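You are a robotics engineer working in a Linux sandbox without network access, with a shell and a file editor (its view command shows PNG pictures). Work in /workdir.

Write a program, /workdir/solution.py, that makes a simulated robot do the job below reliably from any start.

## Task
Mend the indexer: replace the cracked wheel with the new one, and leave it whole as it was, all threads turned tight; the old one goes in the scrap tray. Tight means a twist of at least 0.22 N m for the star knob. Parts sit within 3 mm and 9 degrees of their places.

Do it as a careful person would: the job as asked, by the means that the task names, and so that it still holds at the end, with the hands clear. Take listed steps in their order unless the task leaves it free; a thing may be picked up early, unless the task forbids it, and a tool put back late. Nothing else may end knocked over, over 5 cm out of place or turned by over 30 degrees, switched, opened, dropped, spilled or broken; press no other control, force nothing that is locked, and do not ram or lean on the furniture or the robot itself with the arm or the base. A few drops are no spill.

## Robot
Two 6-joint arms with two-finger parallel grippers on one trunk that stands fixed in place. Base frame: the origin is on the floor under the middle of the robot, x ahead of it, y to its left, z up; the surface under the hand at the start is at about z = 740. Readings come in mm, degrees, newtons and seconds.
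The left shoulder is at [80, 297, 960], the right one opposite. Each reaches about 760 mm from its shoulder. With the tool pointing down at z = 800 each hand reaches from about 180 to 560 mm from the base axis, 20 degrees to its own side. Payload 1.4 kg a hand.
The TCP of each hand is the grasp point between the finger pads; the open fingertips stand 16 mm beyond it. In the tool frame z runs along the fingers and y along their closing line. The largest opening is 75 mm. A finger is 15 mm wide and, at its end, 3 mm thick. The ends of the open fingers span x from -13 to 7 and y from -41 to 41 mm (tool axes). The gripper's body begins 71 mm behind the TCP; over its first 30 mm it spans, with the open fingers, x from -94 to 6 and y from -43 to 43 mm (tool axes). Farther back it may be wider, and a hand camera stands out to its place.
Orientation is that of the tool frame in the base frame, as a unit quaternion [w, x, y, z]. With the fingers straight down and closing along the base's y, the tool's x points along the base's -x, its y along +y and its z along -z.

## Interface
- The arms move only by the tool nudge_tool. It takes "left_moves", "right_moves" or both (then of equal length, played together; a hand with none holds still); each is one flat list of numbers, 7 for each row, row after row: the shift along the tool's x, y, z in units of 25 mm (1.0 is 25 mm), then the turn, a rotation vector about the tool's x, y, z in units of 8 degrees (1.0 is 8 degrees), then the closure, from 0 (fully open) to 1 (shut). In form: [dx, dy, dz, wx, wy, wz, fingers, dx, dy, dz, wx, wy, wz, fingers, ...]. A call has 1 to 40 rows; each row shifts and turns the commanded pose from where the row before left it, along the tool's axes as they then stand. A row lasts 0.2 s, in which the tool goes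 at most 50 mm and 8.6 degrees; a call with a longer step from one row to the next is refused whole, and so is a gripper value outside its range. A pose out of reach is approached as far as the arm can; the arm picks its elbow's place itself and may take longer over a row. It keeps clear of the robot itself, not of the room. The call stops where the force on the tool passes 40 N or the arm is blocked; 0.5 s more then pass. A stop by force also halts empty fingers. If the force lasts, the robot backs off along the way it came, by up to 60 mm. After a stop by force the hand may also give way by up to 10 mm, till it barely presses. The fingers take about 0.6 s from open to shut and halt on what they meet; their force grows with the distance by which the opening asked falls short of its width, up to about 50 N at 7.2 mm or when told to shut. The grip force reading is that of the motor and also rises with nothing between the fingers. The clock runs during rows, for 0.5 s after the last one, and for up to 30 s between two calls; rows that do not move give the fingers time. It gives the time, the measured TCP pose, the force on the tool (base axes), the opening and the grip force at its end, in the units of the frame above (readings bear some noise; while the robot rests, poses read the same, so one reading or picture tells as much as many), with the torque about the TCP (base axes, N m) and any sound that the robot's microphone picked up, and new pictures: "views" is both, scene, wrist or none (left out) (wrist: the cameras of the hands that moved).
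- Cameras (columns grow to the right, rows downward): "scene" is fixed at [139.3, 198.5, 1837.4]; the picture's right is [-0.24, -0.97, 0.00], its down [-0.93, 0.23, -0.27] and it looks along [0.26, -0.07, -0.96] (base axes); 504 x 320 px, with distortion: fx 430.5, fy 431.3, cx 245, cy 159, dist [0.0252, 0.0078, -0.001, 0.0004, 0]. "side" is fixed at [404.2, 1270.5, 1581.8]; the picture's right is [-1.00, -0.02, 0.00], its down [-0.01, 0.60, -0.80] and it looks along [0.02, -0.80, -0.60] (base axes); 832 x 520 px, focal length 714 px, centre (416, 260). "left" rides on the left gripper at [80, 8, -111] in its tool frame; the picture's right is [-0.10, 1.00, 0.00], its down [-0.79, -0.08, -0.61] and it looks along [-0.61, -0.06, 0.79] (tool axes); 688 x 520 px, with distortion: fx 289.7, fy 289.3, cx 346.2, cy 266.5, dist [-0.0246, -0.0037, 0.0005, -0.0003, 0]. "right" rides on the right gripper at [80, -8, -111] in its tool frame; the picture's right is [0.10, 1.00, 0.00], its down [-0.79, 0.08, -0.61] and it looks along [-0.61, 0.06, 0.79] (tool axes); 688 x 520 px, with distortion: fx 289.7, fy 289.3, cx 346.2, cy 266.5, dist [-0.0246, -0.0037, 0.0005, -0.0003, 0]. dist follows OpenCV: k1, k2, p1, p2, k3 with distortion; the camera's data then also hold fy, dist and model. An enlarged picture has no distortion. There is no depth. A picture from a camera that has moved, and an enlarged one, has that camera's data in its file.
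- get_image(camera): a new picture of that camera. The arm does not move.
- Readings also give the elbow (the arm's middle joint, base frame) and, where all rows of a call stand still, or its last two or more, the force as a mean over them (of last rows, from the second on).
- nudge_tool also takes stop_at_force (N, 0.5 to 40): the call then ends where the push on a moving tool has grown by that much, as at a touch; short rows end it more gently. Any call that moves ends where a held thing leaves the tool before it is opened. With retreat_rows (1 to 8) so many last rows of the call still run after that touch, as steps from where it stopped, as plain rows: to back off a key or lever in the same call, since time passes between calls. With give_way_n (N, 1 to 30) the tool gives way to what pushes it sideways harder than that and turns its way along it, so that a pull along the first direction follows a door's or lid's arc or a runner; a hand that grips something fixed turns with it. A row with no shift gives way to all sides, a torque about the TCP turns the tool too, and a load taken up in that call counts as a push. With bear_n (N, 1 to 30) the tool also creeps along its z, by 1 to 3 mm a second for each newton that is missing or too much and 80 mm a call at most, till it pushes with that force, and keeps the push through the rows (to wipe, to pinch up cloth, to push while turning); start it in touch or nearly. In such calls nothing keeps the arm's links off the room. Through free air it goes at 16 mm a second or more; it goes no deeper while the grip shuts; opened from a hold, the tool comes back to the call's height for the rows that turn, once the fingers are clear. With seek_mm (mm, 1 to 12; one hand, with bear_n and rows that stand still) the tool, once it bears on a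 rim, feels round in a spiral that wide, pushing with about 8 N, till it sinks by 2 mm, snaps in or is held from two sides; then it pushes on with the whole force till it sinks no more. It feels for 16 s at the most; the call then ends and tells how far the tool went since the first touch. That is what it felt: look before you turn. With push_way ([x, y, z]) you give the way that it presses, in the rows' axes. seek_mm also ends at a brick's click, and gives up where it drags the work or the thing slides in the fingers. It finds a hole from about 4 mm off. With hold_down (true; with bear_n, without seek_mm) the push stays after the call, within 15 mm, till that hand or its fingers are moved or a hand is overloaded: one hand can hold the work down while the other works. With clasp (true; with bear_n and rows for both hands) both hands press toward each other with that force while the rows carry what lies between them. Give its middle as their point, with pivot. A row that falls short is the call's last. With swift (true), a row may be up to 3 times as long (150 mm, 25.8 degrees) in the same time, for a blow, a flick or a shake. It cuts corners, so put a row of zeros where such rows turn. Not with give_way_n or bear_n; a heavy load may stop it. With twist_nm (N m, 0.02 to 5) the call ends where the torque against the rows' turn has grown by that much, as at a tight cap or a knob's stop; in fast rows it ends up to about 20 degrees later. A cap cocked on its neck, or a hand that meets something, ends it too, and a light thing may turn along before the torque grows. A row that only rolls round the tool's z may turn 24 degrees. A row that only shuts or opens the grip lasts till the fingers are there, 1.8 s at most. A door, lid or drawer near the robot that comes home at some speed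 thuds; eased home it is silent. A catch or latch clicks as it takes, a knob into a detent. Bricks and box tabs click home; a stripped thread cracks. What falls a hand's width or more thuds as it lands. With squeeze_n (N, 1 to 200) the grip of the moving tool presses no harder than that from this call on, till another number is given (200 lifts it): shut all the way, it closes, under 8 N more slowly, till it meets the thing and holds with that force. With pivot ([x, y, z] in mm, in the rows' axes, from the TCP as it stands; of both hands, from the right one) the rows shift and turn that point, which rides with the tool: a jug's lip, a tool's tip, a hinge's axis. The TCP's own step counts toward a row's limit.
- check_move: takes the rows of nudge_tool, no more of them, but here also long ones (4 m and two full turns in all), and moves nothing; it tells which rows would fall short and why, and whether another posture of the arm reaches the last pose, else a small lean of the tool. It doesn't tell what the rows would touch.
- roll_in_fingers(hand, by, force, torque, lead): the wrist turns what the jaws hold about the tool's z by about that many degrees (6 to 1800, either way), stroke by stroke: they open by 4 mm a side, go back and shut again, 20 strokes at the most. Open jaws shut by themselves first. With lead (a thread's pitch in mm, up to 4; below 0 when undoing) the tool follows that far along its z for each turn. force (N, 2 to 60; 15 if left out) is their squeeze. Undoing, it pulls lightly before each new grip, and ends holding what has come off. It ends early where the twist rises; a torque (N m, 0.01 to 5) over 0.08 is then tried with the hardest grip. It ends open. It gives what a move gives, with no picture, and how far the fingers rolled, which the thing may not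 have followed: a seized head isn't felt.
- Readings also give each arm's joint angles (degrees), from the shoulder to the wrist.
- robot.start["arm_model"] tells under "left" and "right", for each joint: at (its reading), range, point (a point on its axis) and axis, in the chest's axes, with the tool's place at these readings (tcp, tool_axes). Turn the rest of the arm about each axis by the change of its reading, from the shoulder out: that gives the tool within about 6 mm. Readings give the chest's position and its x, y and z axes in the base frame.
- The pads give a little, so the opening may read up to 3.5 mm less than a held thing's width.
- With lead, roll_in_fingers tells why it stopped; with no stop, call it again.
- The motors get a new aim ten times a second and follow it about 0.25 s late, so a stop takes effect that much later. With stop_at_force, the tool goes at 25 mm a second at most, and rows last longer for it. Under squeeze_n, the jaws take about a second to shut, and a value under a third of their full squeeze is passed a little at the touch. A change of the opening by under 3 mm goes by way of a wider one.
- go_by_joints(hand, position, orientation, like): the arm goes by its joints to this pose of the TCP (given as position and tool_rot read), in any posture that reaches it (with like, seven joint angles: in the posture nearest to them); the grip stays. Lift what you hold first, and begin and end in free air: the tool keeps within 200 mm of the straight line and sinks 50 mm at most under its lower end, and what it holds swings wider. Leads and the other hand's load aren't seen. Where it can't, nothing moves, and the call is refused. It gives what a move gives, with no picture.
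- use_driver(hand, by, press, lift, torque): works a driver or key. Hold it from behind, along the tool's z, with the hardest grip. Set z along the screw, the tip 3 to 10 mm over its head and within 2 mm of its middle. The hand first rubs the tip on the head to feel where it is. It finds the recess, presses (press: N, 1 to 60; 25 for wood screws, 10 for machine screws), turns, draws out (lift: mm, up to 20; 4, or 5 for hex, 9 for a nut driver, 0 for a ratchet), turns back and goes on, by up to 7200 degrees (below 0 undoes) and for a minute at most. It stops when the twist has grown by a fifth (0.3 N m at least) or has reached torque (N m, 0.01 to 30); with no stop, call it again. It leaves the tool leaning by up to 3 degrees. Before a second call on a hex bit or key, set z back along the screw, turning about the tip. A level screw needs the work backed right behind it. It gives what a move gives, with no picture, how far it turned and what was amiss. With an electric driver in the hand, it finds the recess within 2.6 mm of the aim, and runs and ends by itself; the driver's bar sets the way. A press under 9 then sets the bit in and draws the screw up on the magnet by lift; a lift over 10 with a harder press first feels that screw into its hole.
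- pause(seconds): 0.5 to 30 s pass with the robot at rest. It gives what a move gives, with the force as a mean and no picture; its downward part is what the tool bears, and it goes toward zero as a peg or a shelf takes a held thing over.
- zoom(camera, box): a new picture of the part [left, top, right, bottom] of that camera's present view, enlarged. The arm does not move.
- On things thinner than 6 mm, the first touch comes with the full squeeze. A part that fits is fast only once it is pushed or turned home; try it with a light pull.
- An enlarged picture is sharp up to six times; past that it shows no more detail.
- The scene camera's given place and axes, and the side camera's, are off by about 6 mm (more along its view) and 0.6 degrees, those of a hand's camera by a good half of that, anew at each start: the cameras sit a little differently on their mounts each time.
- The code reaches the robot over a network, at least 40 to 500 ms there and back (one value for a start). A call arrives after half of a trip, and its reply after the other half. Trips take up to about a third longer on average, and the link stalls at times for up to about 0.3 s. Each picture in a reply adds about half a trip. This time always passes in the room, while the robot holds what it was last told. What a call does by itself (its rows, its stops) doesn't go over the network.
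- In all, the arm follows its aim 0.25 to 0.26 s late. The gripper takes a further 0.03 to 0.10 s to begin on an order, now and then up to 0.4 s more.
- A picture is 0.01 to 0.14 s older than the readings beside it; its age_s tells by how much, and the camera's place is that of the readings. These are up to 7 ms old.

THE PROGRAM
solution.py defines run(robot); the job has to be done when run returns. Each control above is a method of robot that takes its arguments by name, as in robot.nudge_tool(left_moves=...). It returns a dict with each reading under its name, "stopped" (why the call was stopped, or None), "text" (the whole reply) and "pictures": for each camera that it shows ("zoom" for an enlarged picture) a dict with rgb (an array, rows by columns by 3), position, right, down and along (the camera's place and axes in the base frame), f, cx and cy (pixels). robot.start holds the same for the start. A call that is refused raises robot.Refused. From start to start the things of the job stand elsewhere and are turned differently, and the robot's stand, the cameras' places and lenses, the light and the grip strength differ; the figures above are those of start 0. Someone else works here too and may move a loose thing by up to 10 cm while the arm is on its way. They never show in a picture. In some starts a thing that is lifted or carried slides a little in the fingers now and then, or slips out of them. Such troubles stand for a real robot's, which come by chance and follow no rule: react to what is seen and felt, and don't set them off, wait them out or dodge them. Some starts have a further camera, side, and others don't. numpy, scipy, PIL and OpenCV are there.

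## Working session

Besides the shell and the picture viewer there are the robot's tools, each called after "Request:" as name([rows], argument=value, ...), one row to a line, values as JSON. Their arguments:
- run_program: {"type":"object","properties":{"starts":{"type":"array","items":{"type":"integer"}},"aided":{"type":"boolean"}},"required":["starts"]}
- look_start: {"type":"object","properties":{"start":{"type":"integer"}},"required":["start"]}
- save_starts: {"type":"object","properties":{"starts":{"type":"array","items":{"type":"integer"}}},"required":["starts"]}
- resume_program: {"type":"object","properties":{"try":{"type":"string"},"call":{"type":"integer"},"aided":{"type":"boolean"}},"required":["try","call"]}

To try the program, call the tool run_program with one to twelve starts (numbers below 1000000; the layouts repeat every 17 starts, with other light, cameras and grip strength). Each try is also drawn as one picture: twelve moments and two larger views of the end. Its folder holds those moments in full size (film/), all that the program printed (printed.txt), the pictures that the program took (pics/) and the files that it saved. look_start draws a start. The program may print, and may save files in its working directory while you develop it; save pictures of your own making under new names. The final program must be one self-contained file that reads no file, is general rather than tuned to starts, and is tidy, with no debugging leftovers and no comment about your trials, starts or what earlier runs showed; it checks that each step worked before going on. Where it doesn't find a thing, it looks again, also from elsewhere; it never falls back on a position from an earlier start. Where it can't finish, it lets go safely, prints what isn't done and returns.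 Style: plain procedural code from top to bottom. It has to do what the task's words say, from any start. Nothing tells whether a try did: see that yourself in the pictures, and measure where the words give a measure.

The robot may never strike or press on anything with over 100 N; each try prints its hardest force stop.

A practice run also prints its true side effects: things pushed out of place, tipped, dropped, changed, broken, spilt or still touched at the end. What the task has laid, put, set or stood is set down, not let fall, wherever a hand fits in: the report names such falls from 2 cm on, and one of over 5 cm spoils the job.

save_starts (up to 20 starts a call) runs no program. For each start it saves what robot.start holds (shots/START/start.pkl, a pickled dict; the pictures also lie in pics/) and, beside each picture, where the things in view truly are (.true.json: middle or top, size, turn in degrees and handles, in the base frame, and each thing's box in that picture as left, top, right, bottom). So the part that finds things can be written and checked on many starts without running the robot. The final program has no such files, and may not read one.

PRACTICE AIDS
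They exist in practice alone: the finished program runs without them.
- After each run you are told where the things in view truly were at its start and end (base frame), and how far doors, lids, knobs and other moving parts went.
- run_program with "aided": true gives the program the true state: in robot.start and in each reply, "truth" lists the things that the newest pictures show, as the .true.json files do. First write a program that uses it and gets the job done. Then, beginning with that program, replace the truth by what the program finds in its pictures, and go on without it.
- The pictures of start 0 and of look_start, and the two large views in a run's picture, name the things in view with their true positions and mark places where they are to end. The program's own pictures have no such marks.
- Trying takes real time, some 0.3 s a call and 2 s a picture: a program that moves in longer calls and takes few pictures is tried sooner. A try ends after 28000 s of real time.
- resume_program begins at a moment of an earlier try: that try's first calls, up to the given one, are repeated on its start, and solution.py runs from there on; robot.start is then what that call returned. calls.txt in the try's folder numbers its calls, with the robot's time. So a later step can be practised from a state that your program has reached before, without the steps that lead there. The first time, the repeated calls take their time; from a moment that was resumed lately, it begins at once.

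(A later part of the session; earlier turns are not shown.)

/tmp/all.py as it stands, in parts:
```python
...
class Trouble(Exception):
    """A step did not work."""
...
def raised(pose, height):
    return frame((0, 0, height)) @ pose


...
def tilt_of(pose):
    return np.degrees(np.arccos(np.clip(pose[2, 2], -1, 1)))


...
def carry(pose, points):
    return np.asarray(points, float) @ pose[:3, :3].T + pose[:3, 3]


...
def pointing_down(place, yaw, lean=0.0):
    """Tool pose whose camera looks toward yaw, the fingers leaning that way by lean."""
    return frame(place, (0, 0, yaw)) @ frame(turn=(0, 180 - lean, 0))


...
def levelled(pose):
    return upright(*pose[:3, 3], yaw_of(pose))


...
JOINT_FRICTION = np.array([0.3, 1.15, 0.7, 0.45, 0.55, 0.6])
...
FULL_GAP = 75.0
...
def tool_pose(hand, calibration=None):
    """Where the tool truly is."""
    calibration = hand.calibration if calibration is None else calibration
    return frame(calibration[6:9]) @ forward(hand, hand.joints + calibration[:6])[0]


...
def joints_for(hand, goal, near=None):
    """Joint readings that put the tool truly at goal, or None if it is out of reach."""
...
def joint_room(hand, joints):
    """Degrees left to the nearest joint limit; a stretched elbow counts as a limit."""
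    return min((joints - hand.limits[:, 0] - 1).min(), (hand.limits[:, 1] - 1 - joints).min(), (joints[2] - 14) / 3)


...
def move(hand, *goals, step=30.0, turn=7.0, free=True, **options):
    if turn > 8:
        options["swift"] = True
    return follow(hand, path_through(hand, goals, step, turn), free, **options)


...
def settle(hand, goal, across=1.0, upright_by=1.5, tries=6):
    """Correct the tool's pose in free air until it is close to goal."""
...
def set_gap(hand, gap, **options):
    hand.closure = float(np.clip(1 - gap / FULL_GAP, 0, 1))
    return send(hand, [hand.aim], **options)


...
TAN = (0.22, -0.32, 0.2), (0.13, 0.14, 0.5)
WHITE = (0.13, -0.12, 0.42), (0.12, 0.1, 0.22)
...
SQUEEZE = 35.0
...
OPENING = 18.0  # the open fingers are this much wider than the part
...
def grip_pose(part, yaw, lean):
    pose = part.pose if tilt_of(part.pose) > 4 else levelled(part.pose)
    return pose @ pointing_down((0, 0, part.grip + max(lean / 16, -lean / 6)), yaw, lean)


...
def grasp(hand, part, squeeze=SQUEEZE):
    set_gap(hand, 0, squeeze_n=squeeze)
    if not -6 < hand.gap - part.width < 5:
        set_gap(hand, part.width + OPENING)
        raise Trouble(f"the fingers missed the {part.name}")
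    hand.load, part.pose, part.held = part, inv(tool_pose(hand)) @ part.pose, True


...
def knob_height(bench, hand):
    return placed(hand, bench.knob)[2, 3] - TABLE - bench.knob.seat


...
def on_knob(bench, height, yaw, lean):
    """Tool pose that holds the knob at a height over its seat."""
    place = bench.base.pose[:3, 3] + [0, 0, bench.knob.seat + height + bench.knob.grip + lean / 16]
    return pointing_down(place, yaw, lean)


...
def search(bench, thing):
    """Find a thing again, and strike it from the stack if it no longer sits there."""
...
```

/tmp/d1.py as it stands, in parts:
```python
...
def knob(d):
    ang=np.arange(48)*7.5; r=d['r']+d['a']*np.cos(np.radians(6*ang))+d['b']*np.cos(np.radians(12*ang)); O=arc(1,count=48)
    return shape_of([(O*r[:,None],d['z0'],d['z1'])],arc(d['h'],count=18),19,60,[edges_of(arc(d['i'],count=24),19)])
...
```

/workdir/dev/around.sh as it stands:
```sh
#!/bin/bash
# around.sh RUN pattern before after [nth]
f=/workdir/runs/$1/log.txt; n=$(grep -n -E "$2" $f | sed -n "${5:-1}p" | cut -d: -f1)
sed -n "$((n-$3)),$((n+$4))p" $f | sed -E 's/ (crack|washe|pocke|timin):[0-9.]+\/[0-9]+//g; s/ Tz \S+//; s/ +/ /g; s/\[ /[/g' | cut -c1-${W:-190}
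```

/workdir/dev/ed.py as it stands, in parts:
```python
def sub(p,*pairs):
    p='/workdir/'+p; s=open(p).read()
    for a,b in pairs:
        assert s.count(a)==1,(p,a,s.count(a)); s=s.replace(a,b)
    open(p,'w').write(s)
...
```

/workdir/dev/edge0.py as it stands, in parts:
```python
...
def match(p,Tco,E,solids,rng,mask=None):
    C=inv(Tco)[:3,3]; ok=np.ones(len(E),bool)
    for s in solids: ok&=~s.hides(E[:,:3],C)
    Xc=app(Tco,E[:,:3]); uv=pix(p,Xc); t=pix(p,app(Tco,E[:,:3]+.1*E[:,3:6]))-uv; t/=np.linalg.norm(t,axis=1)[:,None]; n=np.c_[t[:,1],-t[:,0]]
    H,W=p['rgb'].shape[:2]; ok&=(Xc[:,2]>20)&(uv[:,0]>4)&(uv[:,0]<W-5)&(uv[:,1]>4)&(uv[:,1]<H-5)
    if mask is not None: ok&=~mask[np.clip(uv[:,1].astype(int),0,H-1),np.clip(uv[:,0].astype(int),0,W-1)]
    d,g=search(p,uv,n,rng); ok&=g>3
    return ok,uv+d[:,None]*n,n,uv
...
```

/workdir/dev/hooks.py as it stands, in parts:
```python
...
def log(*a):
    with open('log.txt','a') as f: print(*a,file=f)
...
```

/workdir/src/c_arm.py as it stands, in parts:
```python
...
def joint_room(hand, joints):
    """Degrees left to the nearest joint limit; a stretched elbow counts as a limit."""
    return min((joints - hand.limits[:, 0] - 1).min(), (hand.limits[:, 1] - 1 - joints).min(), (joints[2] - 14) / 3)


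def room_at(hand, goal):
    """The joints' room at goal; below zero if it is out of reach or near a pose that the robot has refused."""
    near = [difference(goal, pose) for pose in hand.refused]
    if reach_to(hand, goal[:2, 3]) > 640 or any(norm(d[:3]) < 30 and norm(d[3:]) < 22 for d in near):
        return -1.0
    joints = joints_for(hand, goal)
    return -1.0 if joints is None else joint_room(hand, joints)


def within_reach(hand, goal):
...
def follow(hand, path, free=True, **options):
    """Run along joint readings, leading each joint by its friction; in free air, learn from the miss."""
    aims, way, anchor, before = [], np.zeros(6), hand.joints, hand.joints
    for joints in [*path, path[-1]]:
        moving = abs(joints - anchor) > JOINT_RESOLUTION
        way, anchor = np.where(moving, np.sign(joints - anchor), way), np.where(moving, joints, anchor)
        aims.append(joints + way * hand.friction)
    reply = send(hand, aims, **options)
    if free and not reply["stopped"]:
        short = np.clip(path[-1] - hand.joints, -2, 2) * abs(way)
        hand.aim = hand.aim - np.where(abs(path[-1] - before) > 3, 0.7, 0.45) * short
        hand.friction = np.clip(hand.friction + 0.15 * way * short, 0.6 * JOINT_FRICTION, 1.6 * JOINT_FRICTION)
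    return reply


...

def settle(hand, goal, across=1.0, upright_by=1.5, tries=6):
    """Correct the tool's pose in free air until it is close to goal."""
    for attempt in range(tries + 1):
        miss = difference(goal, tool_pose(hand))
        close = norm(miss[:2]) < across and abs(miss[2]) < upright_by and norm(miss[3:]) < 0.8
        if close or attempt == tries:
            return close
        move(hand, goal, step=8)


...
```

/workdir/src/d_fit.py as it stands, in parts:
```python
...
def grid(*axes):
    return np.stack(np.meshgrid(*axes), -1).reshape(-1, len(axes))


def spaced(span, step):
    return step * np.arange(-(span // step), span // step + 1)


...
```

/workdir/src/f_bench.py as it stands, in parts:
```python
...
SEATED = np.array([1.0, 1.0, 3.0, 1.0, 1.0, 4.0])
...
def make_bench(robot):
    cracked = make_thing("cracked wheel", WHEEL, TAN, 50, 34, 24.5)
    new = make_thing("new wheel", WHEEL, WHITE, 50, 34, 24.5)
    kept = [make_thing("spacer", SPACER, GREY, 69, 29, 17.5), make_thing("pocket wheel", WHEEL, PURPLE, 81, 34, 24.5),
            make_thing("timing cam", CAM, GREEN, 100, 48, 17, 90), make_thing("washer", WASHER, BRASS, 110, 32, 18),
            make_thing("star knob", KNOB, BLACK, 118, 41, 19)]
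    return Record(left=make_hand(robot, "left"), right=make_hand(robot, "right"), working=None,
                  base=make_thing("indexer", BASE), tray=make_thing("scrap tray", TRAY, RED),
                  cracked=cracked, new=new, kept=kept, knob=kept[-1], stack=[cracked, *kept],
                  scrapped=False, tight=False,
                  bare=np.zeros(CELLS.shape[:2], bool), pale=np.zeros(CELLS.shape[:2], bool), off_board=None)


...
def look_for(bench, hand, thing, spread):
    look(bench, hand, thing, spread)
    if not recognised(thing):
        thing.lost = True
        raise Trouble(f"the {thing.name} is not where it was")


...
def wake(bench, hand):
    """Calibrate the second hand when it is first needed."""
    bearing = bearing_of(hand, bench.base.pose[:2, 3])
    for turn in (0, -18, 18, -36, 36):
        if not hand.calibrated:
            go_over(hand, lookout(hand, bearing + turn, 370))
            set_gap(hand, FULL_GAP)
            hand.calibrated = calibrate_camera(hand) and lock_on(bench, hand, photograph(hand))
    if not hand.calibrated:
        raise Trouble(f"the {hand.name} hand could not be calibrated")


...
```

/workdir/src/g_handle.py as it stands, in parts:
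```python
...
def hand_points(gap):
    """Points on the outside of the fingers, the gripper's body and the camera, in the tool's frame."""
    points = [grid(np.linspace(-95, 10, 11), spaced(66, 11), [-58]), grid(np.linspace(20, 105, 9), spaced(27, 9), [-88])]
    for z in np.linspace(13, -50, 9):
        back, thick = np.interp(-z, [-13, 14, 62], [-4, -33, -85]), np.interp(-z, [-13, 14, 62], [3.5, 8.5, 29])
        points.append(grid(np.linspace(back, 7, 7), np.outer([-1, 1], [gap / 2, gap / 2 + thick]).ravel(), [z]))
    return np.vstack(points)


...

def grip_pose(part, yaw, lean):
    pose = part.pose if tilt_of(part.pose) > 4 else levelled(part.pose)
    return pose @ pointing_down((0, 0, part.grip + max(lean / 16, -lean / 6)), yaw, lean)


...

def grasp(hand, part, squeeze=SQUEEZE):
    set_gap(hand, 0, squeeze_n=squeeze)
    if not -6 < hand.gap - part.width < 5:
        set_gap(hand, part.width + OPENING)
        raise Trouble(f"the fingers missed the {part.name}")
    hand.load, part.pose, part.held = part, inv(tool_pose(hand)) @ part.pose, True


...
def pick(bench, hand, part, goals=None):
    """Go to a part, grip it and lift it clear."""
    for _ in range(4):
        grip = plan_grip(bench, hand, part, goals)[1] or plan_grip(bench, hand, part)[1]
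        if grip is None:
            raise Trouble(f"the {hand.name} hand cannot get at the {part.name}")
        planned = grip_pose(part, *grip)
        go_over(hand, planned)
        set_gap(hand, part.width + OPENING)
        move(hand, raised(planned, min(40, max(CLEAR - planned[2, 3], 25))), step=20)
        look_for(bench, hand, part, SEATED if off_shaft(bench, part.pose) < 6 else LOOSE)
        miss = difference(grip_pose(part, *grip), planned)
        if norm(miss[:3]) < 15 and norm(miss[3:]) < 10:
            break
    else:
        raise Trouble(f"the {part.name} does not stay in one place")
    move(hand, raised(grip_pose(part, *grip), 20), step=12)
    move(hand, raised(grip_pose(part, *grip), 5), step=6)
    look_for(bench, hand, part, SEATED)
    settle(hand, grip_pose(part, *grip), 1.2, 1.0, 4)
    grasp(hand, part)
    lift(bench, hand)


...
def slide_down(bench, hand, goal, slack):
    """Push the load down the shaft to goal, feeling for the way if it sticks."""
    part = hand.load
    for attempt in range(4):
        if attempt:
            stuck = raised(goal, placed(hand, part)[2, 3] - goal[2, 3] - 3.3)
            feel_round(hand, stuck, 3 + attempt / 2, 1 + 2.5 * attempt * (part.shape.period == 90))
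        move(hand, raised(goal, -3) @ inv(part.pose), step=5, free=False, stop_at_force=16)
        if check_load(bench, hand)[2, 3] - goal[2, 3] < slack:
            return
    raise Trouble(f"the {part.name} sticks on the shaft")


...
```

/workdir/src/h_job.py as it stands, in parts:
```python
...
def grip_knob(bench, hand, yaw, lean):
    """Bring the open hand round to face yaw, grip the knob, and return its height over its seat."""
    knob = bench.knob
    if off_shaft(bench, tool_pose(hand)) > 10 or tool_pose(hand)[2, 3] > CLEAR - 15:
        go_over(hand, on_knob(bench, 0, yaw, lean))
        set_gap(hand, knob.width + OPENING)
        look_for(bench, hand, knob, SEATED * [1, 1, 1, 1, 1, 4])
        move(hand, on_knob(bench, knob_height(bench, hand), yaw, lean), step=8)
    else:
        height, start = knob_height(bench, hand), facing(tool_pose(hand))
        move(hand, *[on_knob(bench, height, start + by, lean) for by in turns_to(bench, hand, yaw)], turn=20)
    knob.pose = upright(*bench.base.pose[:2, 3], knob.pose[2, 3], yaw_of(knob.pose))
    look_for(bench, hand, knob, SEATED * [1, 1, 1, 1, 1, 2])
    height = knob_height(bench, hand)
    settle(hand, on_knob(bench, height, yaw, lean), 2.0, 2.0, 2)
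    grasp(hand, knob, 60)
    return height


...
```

```bash
cd /workdir && W=200 dev/around.sh 024_start67 "TROUBLE the spacer is not" 16 22 2 | grep -v "^c[0-9]* .*\(set_gap\|settle\)" | sed -E 's/ F \[[^]]*\]//; s/dT \[[^]]*\]//'; echo; W=200 dev/around.sh 024_start67 "TROUBLE the new wheel is not" 12 12 2 | grep -v "^c[0-9]* .*\(set_gap\|settle\)" | sed -E 's/ F \[[^]]*\]//; s/dT \[[^]]*\]//'
```

```text
c680 t=1319.4 l move<slide_down<thread_on<put_on [392.6 50.5 863.9] yaw 73 lean 0.8 gap 32.5 
 fit241 look<check_load<slide_down<thread_on  new w:0.90/285 index:0.77/161 [393.12 51.39 839.78 57.72 0.56] in [-1.35 0.17 23.84] ERR [0.1 0.4 0.3] 0.1 true tilt 
c683 t=1325.6 l move<slide_down<thread_on<put_on [392.1 50.1 813.7] yaw 73 lean 0.7 gap 32.5 
 fit242 look<check_load<slide_down<thread_on  new w:0.86/244 index:0.83/219 [393.42 50.81 790.27 57.43 0.12] in [-1.29 0.06 23.82] ERR [0.5 -0.1 -0.2] -0.2 true ti
c686 t=1329.3 l let_go<put_on<worked [393.3 50. 814.4] yaw 73 lean 0.9 gap 32.8 
c688 t=1332.8 l move<put_on<worked [395.9 48.8 837.8] yaw 73 lean 1.3 gap 51.7 
 fit243 look<look_for<put_on<worked  new w:0.87/301 index:0.80/241 [393.28 50.76 790.6 57.5 0.28] ERR [0.3 -0.1 1.1] -0.1 true tilt 0
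STATE 31 call 690
===== put_on spacer cpu 226
c691 t=1340.3 l move<rise<go_over<pick [394.9 50.1 914. ] yaw 73 lean 1.1 gap 51.7 
c692 t=1344.9 l travel<go_over<pick<put_on [393.5 490. 912.7] yaw 76 lean 0.8 gap 51.7 
c694 t=1348.7 l move<pick<put_on<worked [398.5 483.3 802. ] yaw 75 lean 0.7 gap 46.6 
 fit244 look<look_for<pick<put_on  space:0.03/4 [394.93 488.06 743.62 -0. 0.01] ERR [5.9 473.2 -54.4] 0.0 true tilt 180
 fit245 look<look_for<pick<put_on  space:0.05/8 [396.58 493.77 743.31 -0. 0.01] ERR [7.5 478.9 -54.7] 0.0 true tilt 180
TROUBLE the spacer is not where it was
c697 t=1353.8 l move<rise<recover<worked [399.2 482. 912.3] yaw 75 lean 0.9 gap 46.6 
STATE 32 call 697
===== search spacer cpu 230
 sightings spacer 742.0 0.33@[354. 421.] 0.22@[530. 722.] 0.19@[384. 374.]
c699 t=1358.3 l travel<go_over<find<<genexpr> [397.8 491.6 939. ] yaw 104 lean 0.5 gap 46.6 
 sightings spacer 742.0 0.32@[355. 423.] 0.24@[385. 376.] 0.22@[630. 722.]
c701 t=1367.2 l travel<go_over<find<<genexpr> [398.2 494.8 937.4] yaw -44 lean 0.3 gap 46.6 
 sightings spacer 742.0 0.32@[151. 358.] 0.29@[187. 199.] 0.28@[585. 727.]
c703 t=1373.3 l travel<go_over<find<<genexpr> [398.5 493. 940.7] yaw 29 lean 0.3 gap 46.6 
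 sightings spacer 742.0 0.32@[351. 424.] 0.25@[472. 209.] 0.21@[229. 598.]
c705 t=1380.9 l travel<go_over<find<<genexpr> [145.6 -8. 964.9] yaw -76 lean 0.4 gap 46.6 
 sightings spacer 742.0 0.58@[440. -8.] 0.51@[453. 36.] 0.37@[404. -21.]
 sightings spacer 838.0 0.59@[363. 78.] 0.47@[343. 17.] 0.39@[319. -16.]
 sightings spacer 872.0 0.57@[291. -1.] 0.48@[330. 79.] 0.42@[298. 12.]
 sightings spacer 808.3 0.55@[376. 9.] 0.50@[394. 76.] 0.36@[389. 39.]
 sightings spacer 809.0 0.55@[375. 9.] 0.50@[394. 76.] 0.35@[388. 39.]
 sightings spacer 846.0 0.58@[355. 77.] 0.48@[336. 19.] 0.44@[313. -12.]
 sightings spacer 784.0 0.63@[399. 2.] 0.45@[415. 78.] 0.37@[368. -13.]
 sightings spacer 753.0 0.60@[429. -6.] 0.40@[447. 75.] 0.39@[441. 37.]
 sightings spacer 850.0 0.58@[351. 77.] 0.48@[332. 20.] 0.46@[310. -10.]
 sightings spacer 797.3 0.60@[386. 6.] 0.46@[402. 77.] 0.37@[400. 38.]
 fit246 look<sight<find<<genexpr>  space:0.26/21 index:0.82/162 new w:0.87/266 [399.46 6.78 783.62 0. 0. ] ERR [13.8 -8.1 -14.4] 0.0 true tilt 180

 fit74 look<sight<find<<genexpr>  new w:0.58/247 [445.16 183.35 742.62 43.37 0.05] ERR [-1.7 -0.2 -5.9] -1.2 true tilt 10
STATE 16 call 362
===== put_on new wheel cpu 118
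c363 t=764.8 l travel<go_over<pick<put_on [446.3 182.6 915.7] yaw -62 lean 0.3 gap 52.2 
c365 t=768.5 l move<pick<put_on<worked [444.4 182.9 806.5] yaw -61 lean 0.4 gap 52.2 
 fit75 look<look_for<pick<put_on  new w:0.55/219 [444.43 183.98 742.37 44.9 0.13] ERR [-2.5 0.5 -6.1] 0.3 true tilt 10
 fit76 look<look_for<pick<put_on  new w:0.56/222 [444.25 184.19 742.39 44.77 0.14] ERR [-2.6 0.7 -6.1] 0.2 true tilt 10
c368 t=772.4 l move<pick<put_on<worked [443.7 185.1 786.3] yaw -60 lean 0.2 gap 52.2 
c369 t=774.1 l move<pick<put_on<worked [444.9 184.2 771.8] yaw -60 lean 0.2 gap 52.2 
 fit77 look<look_for<pick<put_on  new w:0.52/185 [444.14 184.07 742.24 44.43 0.88] ERR [-2.8 0.7 -6.3] -0.2 true tilt 10
 fit78 look<look_for<pick<put_on  new w:0.53/193 [444.19 184.1 742.16 44.39 0.91] ERR [-2.7 0.7 -6.3] -0.2 true tilt 10
TROUBLE the new wheel is not where it was
c372 t=779.4 l move<rise<recover<worked [446.2 187.2 912.5] yaw -60 lean 0.5 gap 52.2 
STATE 17 call 372
===== search new wheel cpu 119
 sightings new wheel 742.0 1.11@[446. 188.] 0.43@[784. 244.] 0.36@[782. 136.]
 sightings new wheel 838.0 0.29@[418. 196.] 0.19@[375. 154.] 0.07@[429. 116.]
 sightings new wheel 872.0 0.29@[413. 203.] 0.12@[373. 168.] 0.06@[427. 132.]
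 sightings new wheel 846.0 0.34@[413. 196.] 0.17@[375. 158.] 0.07@[429. 121.]
 sightings new wheel 784.0 0.49@[444. 201.] 0.24@[399. 151.] 0.13@[387. 203.]
 sightings new wheel 753.0 0.77@[446. 189.] 0.33@[408. 151.] 0.17@[361. 128.]
 sightings new wheel 850.0 0.35@[413. 196.] 0.15@[375. 158.] 0.07@[337. 121.]
 sightings new wheel 790.0 0.43@[441. 206.] 0.24@[399. 154.] 0.13@[387. 208.]
 fit79 look<sight<find<<genexpr>  new w:0.52/220 [445.32 187.6 743.59 44.17 0.05] ERR [-1.6 4.1 -4.9] -0.4 true tilt 10
```

```bash
cd /workdir && cat > /tmp/a.py <<'EOF'
import glob,re,collections,numpy as np
S=collections.defaultdict(list)
for f in glob.glob('runs/024_*/log.txt')+glob.glob('runs/019_*/log.txt'):
    L=[l for l in open(f)]
    for i,l in enumerate(L):
        m=re.match(r'\s+fit\d+ look<(\w+)\S* dT \[.*?\] (.{4,5}):([\d.]+)/(\d+).*ERR \[(.*?)\] (\S+) true tilt (\d+)',l)
        if not m: continue
        second=L[i-1].lstrip().startswith('fit'); 
        mt,seen=float(m[3]),int(m[4])
        if L[i+1].lstrip().startswith('fit') and ' look<' in L[i+1] and not second and m[1]!='sight': mt=max(mt,float(re.search(r':([\d.]+)/',L[i+1])[1]))
        elif second and m[1]!='sight': continue
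        e=np.array(m[5].split(),float); t=int(m[7])
        kind='wrong' if np.linalg.norm(e[:2])>35 else 'flat' if t<3 else 'flip' if t>120 else 'tilt'
        S[m[2],'held' if ' in [' in l else 'sight' if m[1]=='sight' else 'loose',kind].append((mt,seen))
for k in sorted(S):
    a=np.array(S[k])
    if k[1]=='sight' and k[2]!='wrong' or k[2]=='tilt' and k[1]=='held': continue
    print(*k,len(a),'match',np.percentile(a[:,0],[0,2,10,50,90,100]).round(2),'seen',np.percentile(a[:,1],[0,10,50,100]).round())
EOF
python3 /tmp/a.py
```

```text
crack held flat 69 match [0.86 0.88 0.92 0.94 0.96 0.98] seen [289. 300. 312. 347.]
crack loose flat 113 match [0.59 0.77 0.87 0.93 0.96 0.97] seen [ 90. 282. 353. 400.]
crack loose flip 13 match [0.49 0.52 0.61 0.64 0.65 0.66] seen [ 63. 243. 251. 266.]
crack loose tilt 18 match [0.28 0.31 0.48 0.89 0.95 0.96] seen [ 74.  84. 322. 382.]
crack loose wrong 2 match [0.13 0.13 0.14 0.16 0.18 0.19] seen [18. 23. 44. 71.]
new w held flat 160 match [0.86 0.88 0.9  0.94 0.97 0.98] seen [244. 280. 307. 344.]
new w loose flat 83 match [0.61 0.74 0.83 0.9  0.92 0.95] seen [ 73. 213. 326. 372.]
new w loose tilt 13 match [0.46 0.46 0.49 0.56 0.95 0.95] seen [174. 181. 215. 369.]
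pocke held flat 152 match [0.9  0.91 0.92 0.94 0.97 0.98] seen [273. 293. 307. 338.]
pocke loose flat 116 match [0.4  0.76 0.89 0.92 0.95 0.97] seen [103. 290. 342. 388.]
pocke loose tilt 6 match [0.59 0.59 0.61 0.94 0.95 0.96] seen [222. 228. 355. 383.]
pocke sight wrong 136 match [0.12 0.15 0.16 0.21 0.34 0.46] seen [ 38.  60.  78. 112.]
space held flat 140 match [0.72 0.77 0.82 0.88 0.94 0.98] seen [ 69.  88. 103. 126.]
space held flip 30 match [0.69 0.72 0.76 0.85 0.94 0.96] seen [ 66.  72. 102. 114.]
space loose flat 122 match [0.65 0.68 0.78 0.87 0.92 0.97] seen [ 20. 100. 120. 150.]
space loose flip 12 match [0.77 0.78 0.83 0.85 0.89 0.92] seen [ 41. 107. 130. 144.]
space loose wrong 7 match [0.03 0.03 0.03 0.13 0.23 0.28] seen [ 3.  4. 13. 21.]
space sight wrong 470 match [0.1  0.11 0.16 0.26 0.39 0.67] seen [ 7. 23. 36. 76.]
star  held flat 105 match [0.81 0.84 0.86 0.89 0.92 0.94] seen [145. 156. 163. 179.]
star  held flip 15 match [0.53 0.54 0.59 0.66 0.68 0.72] seen [104. 112. 125. 130.]
star  loose flat 378 match [0.18 0.68 0.75 0.89 0.93 0.98] seen [ 21. 164. 199. 221.]
star  loose flip 17 match [0.36 0.38 0.47 0.63 0.67 0.69] seen [ 54.  69. 139. 155.]
star  sight wrong 12 match [0.19 0.2  0.22 0.29 0.31 0.34] seen [44. 51. 65. 79.]
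timin held flat 141 match [0.58 0.92 0.94 0.97 0.99 1.  ] seen [ 89. 163. 169. 176.]
timin held flip 9 match [0.94 0.94 0.96 0.99 0.99 1.  ] seen [162. 164. 172. 174.]
timin loose flat 114 match [0.77 0.94 0.95 0.97 0.99 1.  ] seen [ 82. 186. 192. 202.]
timin loose flip 6 match [0.78 0.8  0.86 0.96 0.98 0.99] seen [158. 174. 194. 196.]
timin loose wrong 1 match [0.02 0.02 0.02 0.02 0.02 0.02] seen [3. 3. 3. 3.]
timin sight wrong 16 match [0.14 0.14 0.16 0.18 0.21 0.21] seen [29. 32. 38. 44.]
washe held flat 127 match [0.72 0.73 0.78 0.88 0.94 0.97] seen [ 78.  85.  96. 109.]
washe held flip 5 match [0.83 0.83 0.85 0.9  0.96 0.98] seen [ 94.  96.  99. 104.]
washe loose flat 110 match [0.61 0.76 0.87 0.93 0.96 0.99] seen [ 30. 117. 126. 143.]
washe loose flip 3 match [0.95 0.95 0.95 0.97 0.97 0.97] seen [129. 131. 139. 140.]
```

```bash
cd /workdir && f() { grep -v "^c[0-9]* .*\(set_gap<pick\)" | grep -v sightings | sed -E 's/ F \[[^]]*\]//; s/dT \[[^]]*\]//; s/ true tilt/ tt/' | cut -c1-150; }; W=260 dev/around.sh 024_start63 "TROUBLE the cracked wheel is not" 12 48 1 | f; echo; W=260 dev/around.sh 024_start63 "TROUBLE the star knob is not" 4 0 1 | f
```

```text
 fit42 lock_on<wake<take_over<scrap  index:0.63/108 [425.24 49.25 740. -45.44 0. ] ERR [-0.8 -2.7 0.5] -1.4 tt 0
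 fit43 lock_on<wake<take_over<scrap  index:0.60/104 [425.24 49.25 740. -45.44 0. ] ERR [-0.8 -2.7 0.5] -1.4 tt 0
c241 t=532.6 r travel<go_over<wake<take_over [393.2 -143.7 964.8] yaw 25 lean 0.8 gap 74.8 
c242 t=533.7 r set_gap<wake<take_over<scrap [393.2 -143.8 965. ] yaw 25 lean 0.8 gap 74.8 
 fit44 calibrate_camera<wake<take_over<scrap  finge:1.00/72 [393.2 -143.8 965. -154.71 179.23] in [0. 0. 0.] 
 fit45 lock_on<wake<take_over<scrap  index:0.89/116 [425.24 49.25 740. -45.44 0. ] ERR [-0.8 -2.7 0.5] -1.4 tt 0
 fit46 lock_on<wake<take_over<scrap  index:0.88/114 [425.24 49.25 740. -45.44 0. ] ERR [-0.8 -2.7 0.5] -1.4 tt 0
c245 t=540.5 r travel<go_over<pick<scrap [428. 48.6 917.4] yaw 45 lean 16.5 gap 74.8 
c247 t=543.7 r move<pick<scrap<worked [421.9 45. 845.6] yaw 45 lean 14.4 gap 51.7 
 fit47 look<look_for<pick<scrap  index:0.48/138 [425.13 49.03 788.08 -45.12 0.07] ERR [-20.1 -195.2 37.6] 27.3 tt 2
 fit48 look<look_for<pick<scrap  index:0.48/135 [424.98 49.29 788.11 -25.78 0.12] ERR [-20.3 -194.9 37.6] -43.3 tt 2
TROUBLE the cracked wheel is not where it was
c250 t=548.5 r move<rise<recover<worked [429.8 38.3 920.2] yaw 45 lean 15.9 gap 51.7 
STATE 10 call 250
===== search cracked wheel cpu 104
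 fit49 look<sight<find<<genexpr>  [451.85 260.5 743.31 18.44 0.04] ERR [1.3 16.8 -7.2] 0.9 tt 2
 fit50 look<sight<find<<genexpr>  [451.06 256.63 743.93 16.67 0.03] ERR [0.6 13. -6.6] -0.9 tt 2
 fit51 look<sight<find<<genexpr>  [448.27 245.95 755.76 18.44 3.63] ERR [-1.8 1.6 5.2] 0.9 tt 2
STATE 11 call 255
===== scrap cpu 108
c256 t=569.8 r travel<go_over<stand_by<take_over [312.4 -392.1 966.8] yaw -19 lean 0.5 gap 51.7 
c257 t=572.6 l travel<go_over<pick<hand_over [450.5 244.5 913.1] yaw 18 lean 0.4 gap 50.0 
c259 t=576.5 l move<pick<hand_over<scrap [446.3 246.2 820.3] yaw 18 lean 0.1 gap 51.9 
 fit52 look<look_for<pick<hand_over  [446.36 246.33 756.25 18.4 3.61] ERR [-3.8 2. 5.7] 0.8 tt 2
 fit53 look<look_for<pick<hand_over  [446.32 247.13 750.17 18.2 3.5 ] ERR [-3.8 2.8 -0.4] 0.6 tt 2
c262 t=580.8 l move<pick<hand_over<scrap [446.6 247.5 794. ] yaw 18 lean 0.2 gap 51.9 
c263 t=582.5 l move<pick<hand_over<scrap [445.6 246.6 782.7] yaw 18 lean 0.3 gap 51.9 
 fit54 look<look_for<pick<hand_over  [446.36 247.04 750.51 17.88 5.38] ERR [-3.7 3.4 -1. ] 0.3 tt 6
c266 t=586.0 l move<settle<pick<hand_over [446.3 240.7 781.8] yaw 18 lean 3.8 gap 51.9 
c267 t=587.5 l move<settle<pick<hand_over [447. 241.5 781.4] yaw 18 lean 4.1 gap 51.9 
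c268 t=589.0 l move<settle<pick<hand_over [447. 240.9 780.9] yaw 18 lean 4.3 gap 51.9 
c269 t=590.6 l move<settle<pick<hand_over [447.2 242.8 780.4] yaw 18 lean 4.3 gap 52.1 
c270 t=593.7 l set_gap<grasp<pick<hand_over [450.3 246.8 780.7] yaw 17 lean 6.2 gap 0.0 
c271 t=595.2 l set_gap<grasp<pick<hand_over [443.6 264.3 784.7] yaw 18 lean 9.6 gap 51.9 
TROUBLE the fingers missed the cracked wheel
c272 t=598.1 l move<rise<recover<worked [441.2 266.3 904.5] yaw 17 lean 11.4 gap 51.8 
c273 t=599.4 l move<rise<recover<worked [439.4 267.3 907.5] yaw 17 lean 13.2 gap 51.8 
STATE 12 call 273
===== scrap cpu 117
c274 t=609.5 l travel<go_over<pick<hand_over [445.5 250.7 906.6] yaw 18 lean 8.2 gap 51.8 
c276 t=613.0 l move<pick<hand_over<scrap [446.5 246.5 810.9] yaw 18 lean 6.6 gap 51.8 
 fit55 look<look_for<pick<hand_over  [446.82 248.13 750.45 19.22 5.38] ERR [-9.3 9.5 0.9] -10.3 tt 6
 fit56 look<look_for<pick<hand_over  [451.75 240.5 749.26 29.84 5.37] ERR [-4.2 2. -0.3] 0.3 tt 6
TROUBLE the cracked wheel is not where it was
c279 t=618.1 l move<rise<recover<worked [448.7 245.7 916.6] yaw 18 lean 6.6 gap 51.8 
STATE 13 call 279
===== search cracked wheel cpu 126

c743 t=1498.7 l move<pick<put_on<worked [476.1 185. 799.9] yaw 29 lean 0.2 gap 58.9 
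 fit185 look<look_for<pick<put_on  star :0.10/21 [476.7 186.54 739.28 -88.75 0.01] ERR [-11. 18.5 -1.2] -4.3 tt 0
 fit186 look<look_for<pick<put_on  star :0.18/40 [483.89 179.32 738.84 -95. 0.01] ERR [-3.6 11.5 -1.7] -10.6 tt 0
TROUBLE the star knob is not where it was
```

```bash
cd /workdir && f() { grep -v "^c[0-9]* .*\(set_gap<pick\)" | grep -v sightings | sed -E 's/dT \[[^]]*\]//; s/ true tilt/ tt/' | cut -c1-190; }; W=300 dev/around.sh 024_start63 "spacer sticks" 24 1 1 | f
```

```text
 fit133 look<check_load<line_up<thread_on  space:0.86/105 index:0.86/195 new w:0.80/194 [423.15 50. 899.12 29.7 0.56] in [-0.01 -0.26 17.59] ERR [-0.1 -0.3 0.1] 0.0 tt 180
c548 t=1136.9 l move<settle<line_up<thread_on [425.2 50.3 892.6] yaw -59 lean 0.5 F [5.7, -3.6, 0.6] gap 27.9 
c549 t=1138.2 l move<settle<line_up<thread_on [425.1 50. 892.6] yaw -60 lean 0.6 F [3.6, -3.7, -0.9] gap 27.9 
 fit134 look<check_load<line_up<thread_on  space:0.84/102 index:0.87/191 new w:0.80/221 [424.78 50.12 874.34 30.08 0.81] in [0.13 -0.24 17.42] ERR [-0.4 -0.2 0.3] 0.0 tt 180
c552 t=1142.0 l move<settle<line_up<thread_on [425.3 50.7 890.2] yaw -60 lean 0.5 F [7.7, -6.2, 0.2] gap 27.9 
c553 t=1143.3 l move<settle<line_up<thread_on [425.2 49.9 893.8] yaw -60 lean 1.0 F [1.8, -1.1, -1.5] gap 27.9 
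 fit135 look<check_load<line_up<thread_on  space:0.84/103 index:0.88/193 new w:0.84/229 [425.35 49.74 876.21 30.16 0.36] in [0.17 -0.25 17.36] ERR [0.1 0.5 0.2] 0.0 tt 180
c556 t=1148.2 l move<slide_down<thread_on<put_on [425.2 50.9 880.7] yaw -60 lean 1.3 F [7.8, -5.3, 0.1] gap 27.9 
 fit136 look<check_load<slide_down<thread_on  space:0.83/101 index:0.87/179 new w:0.86/242 [425.39 49.73 863.56 30.1 0.34] in [0.22 -0.23 17.29] ERR [0.1 0.5 0.6] 0.0 tt 179
c559 t=1153.8 l move<slide_down<thread_on<put_on [425.5 50.2 860.2] yaw -59 lean 1.8 F [1.4, -1.4, 2.2] gap 27.9 
 fit137 look<check_load<slide_down<thread_on  space:0.83/91 index:0.80/149 new w:0.90/244 [425.71 49.65 843.97 30.22 1.03] in [0.19 -0.19 17.25] ERR [0.4 0.5 -0. ] 0.0 tt 179
c562 t=1159.3 l move<slide_down<thread_on<put_on [425. 49.4 829.3] yaw -60 lean 1.3 F [0.1, -0.7, 1.9] gap 27.9 
 fit138 look<check_load<slide_down<thread_on  space:0.78/73 index:0.83/153 new w:0.87/189 [425.58 49.6 810.94 30.16 0.75] in [0.16 -0.19 17.16] ERR [0.3 0.4 -0.1] 0.0 tt 179
c565 t=1169.4 l move<feel_round<slide_down<thread_on [425.9 51.1 829.1] yaw -59 lean 1.0 F [-4.2, 2.4, -0.1] gap 27.9 
c566 t=1171.0 l move<slide_down<thread_on<put_on [425.3 49.6 829.2] yaw -60 lean 1.0 F [-4.2, 3.3, 0.6] gap 27.9 
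 fit139 look<check_load<slide_down<thread_on  space:0.74/70 index:0.91/168 new w:0.89/195 [425.56 49.84 811.7 30.17 0.54] in [0.17 -0.19 17.09] ERR [0.3 0.6 0.7] 0.0 tt 179
 fit140 look<check_load<slide_down<thread_on  space:0.74/70 index:0.91/168 new w:0.90/195 [425.59 49.82 811.67 30.18 0.52] in [0.17 -0.19 17.11] ERR [0.3 0.6 0.7] 0.0 tt 179
c569 t=1182.1 l move<feel_round<slide_down<thread_on [424.6 49.3 829.3] yaw -60 lean 1.0 F [-6.6, 6.2, -0.8] gap 28.0 
c570 t=1183.7 l move<slide_down<thread_on<put_on [425.9 50.4 829.3] yaw -60 lean 0.9 F [-8.5, 5.5, -0.7] gap 28.0 
 fit141 look<check_load<slide_down<thread_on  space:0.76/72 index:0.93/172 new w:0.89/194 [425.62 49.8 812.21 30.05 0.65] in [0.15 -0.18 17.05] ERR [0.3 0.6 0.2] 0.0 tt 179
c573 t=1195.6 l move<feel_round<slide_down<thread_on [425. 50.9 828.6] yaw -60 lean 0.9 F [-1.2, 0.9, 0.7] gap 28.0 
c574 t=1197.4 l move<slide_down<thread_on<put_on [424.8 49.2 828.4] yaw -59 lean 0.9 F [-6.9, 5.0, -0.3] gap 28.0 
 fit142 look<check_load<slide_down<thread_on  space:0.75/71 index:0.90/168 new w:0.85/185 [425.59 49.78 811.54 30.47 0.77] in [0.11 -0.15 17.02] ERR [0.3 0.6 0.5] 0.0 tt 179
 fit143 look<check_load<slide_down<thread_on  space:0.75/71 index:0.89/166 new w:0.87/187 [425.61 49.78 811.52 30.48 0.73] in [0.1 -0.16 17.04] ERR [0.3 0.6 0.5] 0.0 tt 179
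TROUBLE the spacer sticks on the shaft
c577 t=1206.4 l move<pull_off<recover<worked [425.9 51.8 895.9] yaw -59 lean 0.9 F [-0.6, 0.2, -2.6] gap 28.0 
```

```bash
cd /workdir && f() { grep -v "^c[0-9]* .*\(set_gap<pick\)" | grep -v sightings | sed -E 's/dT \[[^]]*\]//; s/ true tilt/ tt/; s/ F \[[^]]*\]//' | cut -c1-170; }; grep -nE "^(=====|TROUBLE|DROP)" runs/024_start63/log.txt | cut -c1-100 | sed -n '5,50p' | tr '\n' '|' | sed 's/===== //g; s/ cpu [0-9]*//g'; echo;  W=300 dev/around.sh 024_start63 "^DROP spacer" 22 12 1 | f
```

```text
146:DROP washer move<set_down<park<set_aside tcp off shaft 235 in base [-226.   56.    4.] tilt 0|150:search washer|160:set_aside timing cam left|186:set_aside pocket wheel left|203:TROUBLE the pocket wheel slipped out of the left hand|205:DROP pocket wheel travel<go_over<park<set_aside tcp off shaft 189 in base [-172.  -30.    9.] ti|208:search pocket wheel|218:set_aside spacer left|235:TROUBLE the spacer slipped out of the left hand|237:DROP spacer travel<go_over<park<set_aside tcp off shaft 190 in base [-89. 143.  23.] tilt 12|240:search spacer|254:scrap|271:TROUBLE the cracked wheel is not where it was|274:search cracked wheel|287:scrap|303:TROUBLE the fingers missed the cracked wheel|307:scrap|313:TROUBLE the cracked wheel is not where it was|316:search cracked wheel|328:scrap|352:scrap|369:TROUBLE the cracked wheel slipped out of the right hand|371:DROP cracked wheel travel<go_over<lay_in_tray<scrap tcp off shaft 246 in base [  33. -246.    9.|374:search cracked wheel|385:scrap|411:put_on new wheel|444:put_on spacer|465:TROUBLE the spacer slipped out of the left hand|467:DROP spacer travel<go_over<thread_on<put_on tcp off shaft 2 in base [-18.  31.  64.] tilt 0|470:search spacer|484:set_aside new wheel left|501:TROUBLE the new wheel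 slipped out of the left hand|503:DROP new wheel travel<go_over<park<set_aside tcp off shaft 446 in base [-337.  214.    9.] tilt |506:search new wheel|510:set_aside spacer left|516:TROUBLE the spacer is not where it was|519:search spacer|556:put_on new wheel|593:put_on spacer|633:TROUBLE the spacer sticks on the shaft|647:put_on spacer|678:put_on pocket wheel|708:put_on timing cam|738:put_on washer|770:put_on star knob|777:TROUBLE the star knob is not where it was|
 fit34 look<sight<find<<genexpr>  [284.24 149.64 741.81 73.05 0.04] ERR [0.5 -1.2 2.3] 0.5 tt 0
STATE 7 call 210
===== set_aside spacer left cpu 79
c211 t=459.1 l travel<go_over<pick<set_aside [424.8 50.1 913.8] yaw -76 lean 0.1 gap 50.5 
c213 t=461.9 l move<pick<set_aside<worked [424.4 48.6 867.9] yaw -75 lean 0.2 gap 47.6 
 fit35 look<look_for<pick<set_aside  space:0.87/111 index:0.81/180 [425.26 49.5 809.43 -45.44 0.15] ERR [0. 0.2 0.4] 0.0 tt 0
c216 t=466.0 l move<pick<set_aside<worked [423.9 49.5 846.8] yaw -76 lean 0.2 gap 47.6 
c217 t=467.7 l move<pick<set_aside<worked [424.9 47.9 831.4] yaw -76 lean 0.1 gap 47.6 
 fit36 look<look_for<pick<set_aside  space:0.74/93 index:0.85/166 [425.27 49.55 809.29 -45.44 0.41] ERR [0. 0.3 0.3] 0.0 tt 0
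 fit37 look<look_for<pick<set_aside  space:0.75/95 index:0.85/167 [425.28 49.54 809.29 -45.44 0.4 ] ERR [0. 0.3 0.3] 0.0 tt 0
c220 t=472.6 l move<settle<pick<set_aside [424.6 49.6 826. ] yaw -76 lean 0.1 gap 47.6 
c221 t=474.7 l set_gap<grasp<pick<set_aside [425.6 49.2 824.5] yaw -76 lean 0.2 gap 32.7 
c222 t=480.0 l move<pull_off<lift<pick [424.2 49.6 890. ] yaw -76 lean 0.3 gap 32.7 
c223 t=481.7 l move<rise<lift<pick [424.6 49.6 912.5] yaw -76 lean 0.3 gap 32.7 
 fit38 look<check_load<lift<pick  space:0.85/126 index:0.48/122 [424.35 50.51 898.24 -45.5 0.72] in [0.79 -0.07 14.66] ERR [0.1 0.2 1.2] 0.0 tt 0
c226 t=489.0 l travel<go_over<park<set_aside [288.1 325.2 914.4] yaw -0 lean 0.9 gap 32.7 
c228 t=494.0 l travel<go_over<park<set_aside [449.1 267.7 933.8] yaw -9 lean 1.0 gap 32.7 
c229 t=496.2 l travel<go_over<park<set_aside [496.5 225.5 921. ] yaw -14 lean 0.5 gap 39.2 heard: thud
TROUBLE the spacer slipped out of the left hand
c230 t=498.5 l travel<go_over<park<set_aside [495.5 225.9 920.8] yaw -14 lean 0.5 gap 0.0 
DROP spacer travel<go_over<park<set_aside tcp off shaft 190 in base [-89. 143. 23.] tilt 12
c232 t=502.5 l set_gap<recover<worked [495.7 225.6 920.7] yaw -14 lean 0.5 gap 50.0 
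STATE 8 call 232
===== search spacer cpu 85
```

```bash
cd /workdir && cat > /tmp/a.py <<'EOF'
import glob,re,collections,numpy as np
S=collections.defaultdict(list)
for f in glob.glob('runs/024_*/log.txt')+glob.glob('runs/019_*/log.txt'):
    L=[l for l in open(f)]
    for i,l in enumerate(L):
        if 'set_gap<grasp<pick' in l and 'set_gap<grasp' not in L[i-1]:
            g=float(re.search(r'gap (\S+)',l)[1]); lean=float(re.search(r'lean (\S+)',l)[1])
            for k in L[i+1:i+6]:
                m=re.match(r'\s+fit\d+ look<check_load\S* dT \[.*?\] (.{4,5}):.* in \[(.*?)\]',k)
                if m:
                    p=np.array(m[2].split(),float)
                    if lean<4: S[m[1]].append((g,*p))
                    break
for k in S:
    a=np.array(S[k]); print(k,len(a),'gap',np.percentile(a[:,0],[0,5,50,95,100]).round(1),'z',np.percentile(a[:,3],[0,5,50,95,100]).round(1),'x',np.percentile(a[:,1],[0,5,50,95,100]).round(1))
EOF
python3 /tmp/a.py
```

```text
washe 39 gap [29.8 29.9 30.8 31.1 31.3] z [15.2 16.1 17.3 19.2 19.6] x [-2.8 -1.9 -0.4  1.   2.4]
timin 41 gap [46.8 47.2 47.5 47.7 47.7] z [15.7 16.1 16.9 18.3 19. ] x [-1.6 -1.6 -0.4  0.7  1.5]
pocke 40 gap [32.1 32.4 32.6 33.1 33.3] z [22.6 22.9 23.8 24.9 26.4] x [-1.4 -1.   0.2  1.4  2.3]
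space 46 gap [27.  27.1 27.8 28.1 32.7] z [14.7 15.4 16.6 17.8 18.8] x [-5.3 -1.4  0.2  1.1  2.4]
crack 31 gap [32.3 32.5 32.8 33.2 33.3] z [22.8 23.  23.8 27.6 27.8] x [-2.8 -1.3 -0.1  3.2  5.9]
new w 27 gap [32.3 32.3 32.6 33.1 33.2] z [22.7 22.8 24.2 24.8 25. ] x [-1.7 -1.3 -0.1  1.3  1.6]
star  17 gap [38.6 38.6 39.6 39.9 39.9] z [16.2 16.2 18.1 20.4 22.6] x [-2.2 -1.8 -0.2  0.8  1. ]
```

```bash
cd /workdir && cat dev/ed.py && cp -r src dev/old/src_024 && cat > /tmp/e.py <<'EOF'
import sys; sys.path.insert(0,'dev')
from ed import *
sub('c_arm','(joints[2] - 14) / 3)','(joints[2] - 24) / 2)')
sub('c_arm','''    joints = joints_for(hand, goal)
    return -1.0 if joints is None else joint_room(hand, joints)
''','''    joints = joints_for(hand, goal)
    early_stop = np.array([0, 0, 0, 2 * max(hand.calibration[3], 0), 0, 0])  # of a wrist that reads too little
    return -1.0 if joints is None else joint_room(hand, joints + early_stop)
''')
sub('c_arm','''        short = np.clip(path[-1] - hand.joints, -2, 2) * abs(way)
        hand.aim = hand.aim - np.where(abs(path[-1] - before) > 3, 0.7, 0.45) * short
        hand.friction = np.clip(hand.friction + 0.15 * way * short, 0.6 * JOINT_FRICTION, 1.6 * JOINT_FRICTION)
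''','''        short = (path[-1] - hand.joints) * abs(way)
        slight = np.clip(short, -2, 2)
        hand.aim = hand.aim - short + np.where(abs(path[-1] - before) > 3, 0.3, 0.55) * slight
        hand.friction = np.clip(hand.friction + 0.15 * way * slight, 0.6 * JOINT_FRICTION, 1.6 * JOINT_FRICTION)
''')
sub('c_arm','norm(miss[3:]) < 0.8\n','norm(miss[3:]) < 0.4 * (1 + across)\n')
sub('c_arm','def settle(hand, goal, across=1.0, upright_by=1.5, tries=6):','def settle(hand, goal, across, upright_by, tries):')
sub('f_bench','WHEEL, TAN, 50, 34, 24.5','WHEEL, TAN, 50, 34, 25')
sub('f_bench','WHEEL, WHITE, 50, 34, 24.5','WHEEL, WHITE, 50, 34, 25')
sub('f_bench','GREY, 69, 29, 17.5','GREY, 69, 29, 20')
sub('f_bench','PURPLE, 81, 34, 24.5','PURPLE, 81, 34, 25')
sub('g_handle','hand.gap - part.width < 5','hand.gap - part.width < 2')
sub('g_handle','''    points = [grid(np.linspace(-95, 10, 11), spaced(66, 11), [-58]), grid(np.linspace(20, 105, 9), spaced(27, 9), [-88])]
''','''    points = [grid(np.linspace(-95, 10, 11), spaced(66, 11), [-58]),
              grid(np.linspace(20, 105, 9), spaced(27, 9), [-88])]
''')
sub('g_handle','''def grip_pose(part, yaw, lean):
    pose = part.pose if tilt_of(part.pose) > 4 else levelled(part.pose)
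    return pose @ pointing_down((0, 0, part.grip + max(lean / 16, -lean / 6)), yaw, lean)
''','''def grip_pose(part, yaw, lean, above=0.0):
    pose = part.pose if tilt_of(part.pose) > 4 else levelled(part.pose)
    return pose @ pointing_down((0, 0, part.grip + max(lean / 16, -lean / 6) + above), yaw, lean)
''')
sub('g_handle','''    move(hand, raised(grip_pose(part, *grip), 20), step=12)
    move(hand, raised(grip_pose(part, *grip), 5), step=6)
    look_for(bench, hand, part, SEATED)
    settle(hand, grip_pose(part, *grip), 1.2, 1.0, 4)
    grasp(hand, part)
''','''    settle(hand, grip_pose(part, *grip, 20), 2.5, 4.0, 4)
    move(hand, grip_pose(part, *grip, 5), step=6)
    look_for(bench, hand, part, SEATED)
    settle(hand, grip_pose(part, *grip), 1.2, 1.0, 4)
    grasp(hand, part)
''')
sub('g_handle','''def grasp(hand, part, squeeze=SQUEEZE):
''','''def grasp(hand, part, squeeze=SQUEEZE):
    if carry(inv(part.pose), tool_pose(hand)[:3, 3])[2] > part.grip + 9:
        raise Trouble(f"the fingers do not come down beside the {part.name}")
''')
sub('g_handle','raised(goal, -3) @ inv(part.pose), step=5','raised(goal, -3 - 3 * attempt) @ inv(part.pose), step=5')
sub('h_job','''        set_gap(hand, knob.width + OPENING)
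        look_for(bench, hand, knob, SEATED * [1, 1, 1, 1, 1, 4])
''','''        set_gap(hand, FULL_GAP)
        look_for(bench, hand, knob, SEATED * [1, 1, 1, 1, 1, 4])
        settle(hand, on_knob(bench, knob_height(bench, hand) + 22, yaw, lean), 2.5, 4.0, 3)
''')
EOF
python3 /tmp/e.py; grep -n "settle(" src/*.py | cut -c1-140
```

```text
def sub(p,*pairs):
    p='/workdir/'+p; s=open(p).read()
    for a,b in pairs:
        assert s.count(a)==1,(p,a,s.count(a)); s=s.replace(a,b)
    open(p,'w').write(s)
def redo(p,start,end,text):
    p='/workdir/'+p; s=open(p).read(); a=s.index(start); b=s.index(end,a+1) if end else len(s)
    open(p,'w').write(s[:a]+text+s[b:])
src/c_arm.py:210:def settle(hand, goal, across=1.0, upright_by=1.5, tries=6):
src/g_handle.py:175:    settle(hand, grip_pose(part, *grip), 1.2, 1.0, 4)
src/g_handle.py:246:        settle(hand, goal @ inv(hand.load.pose), 0.8, 2.0, 2)
src/h_job.py:61:    settle(hand, on_knob(bench, height, yaw, lean), 2.0, 2.0, 2)Traceback (most recent call last):
  File "/tmp/e.py", line 3, in <module>
    sub('c_arm','(joints[2] - 14) / 3)','(joints[2] - 24) / 2)')
    ~~~^^^^^^^^^^^^^^^^^^^^^^^^^^^^^^^^^^^^^^^^^^^^^^^^^^^^^^^^^
  File "/workdir/dev/ed.py", line 2, in sub
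    p='/workdir/'+p; s=open(p).read()
                       ~~~~^^^
FileNotFoundError: [Errno 2] No such file or directory: '/workdir/c_arm'
```

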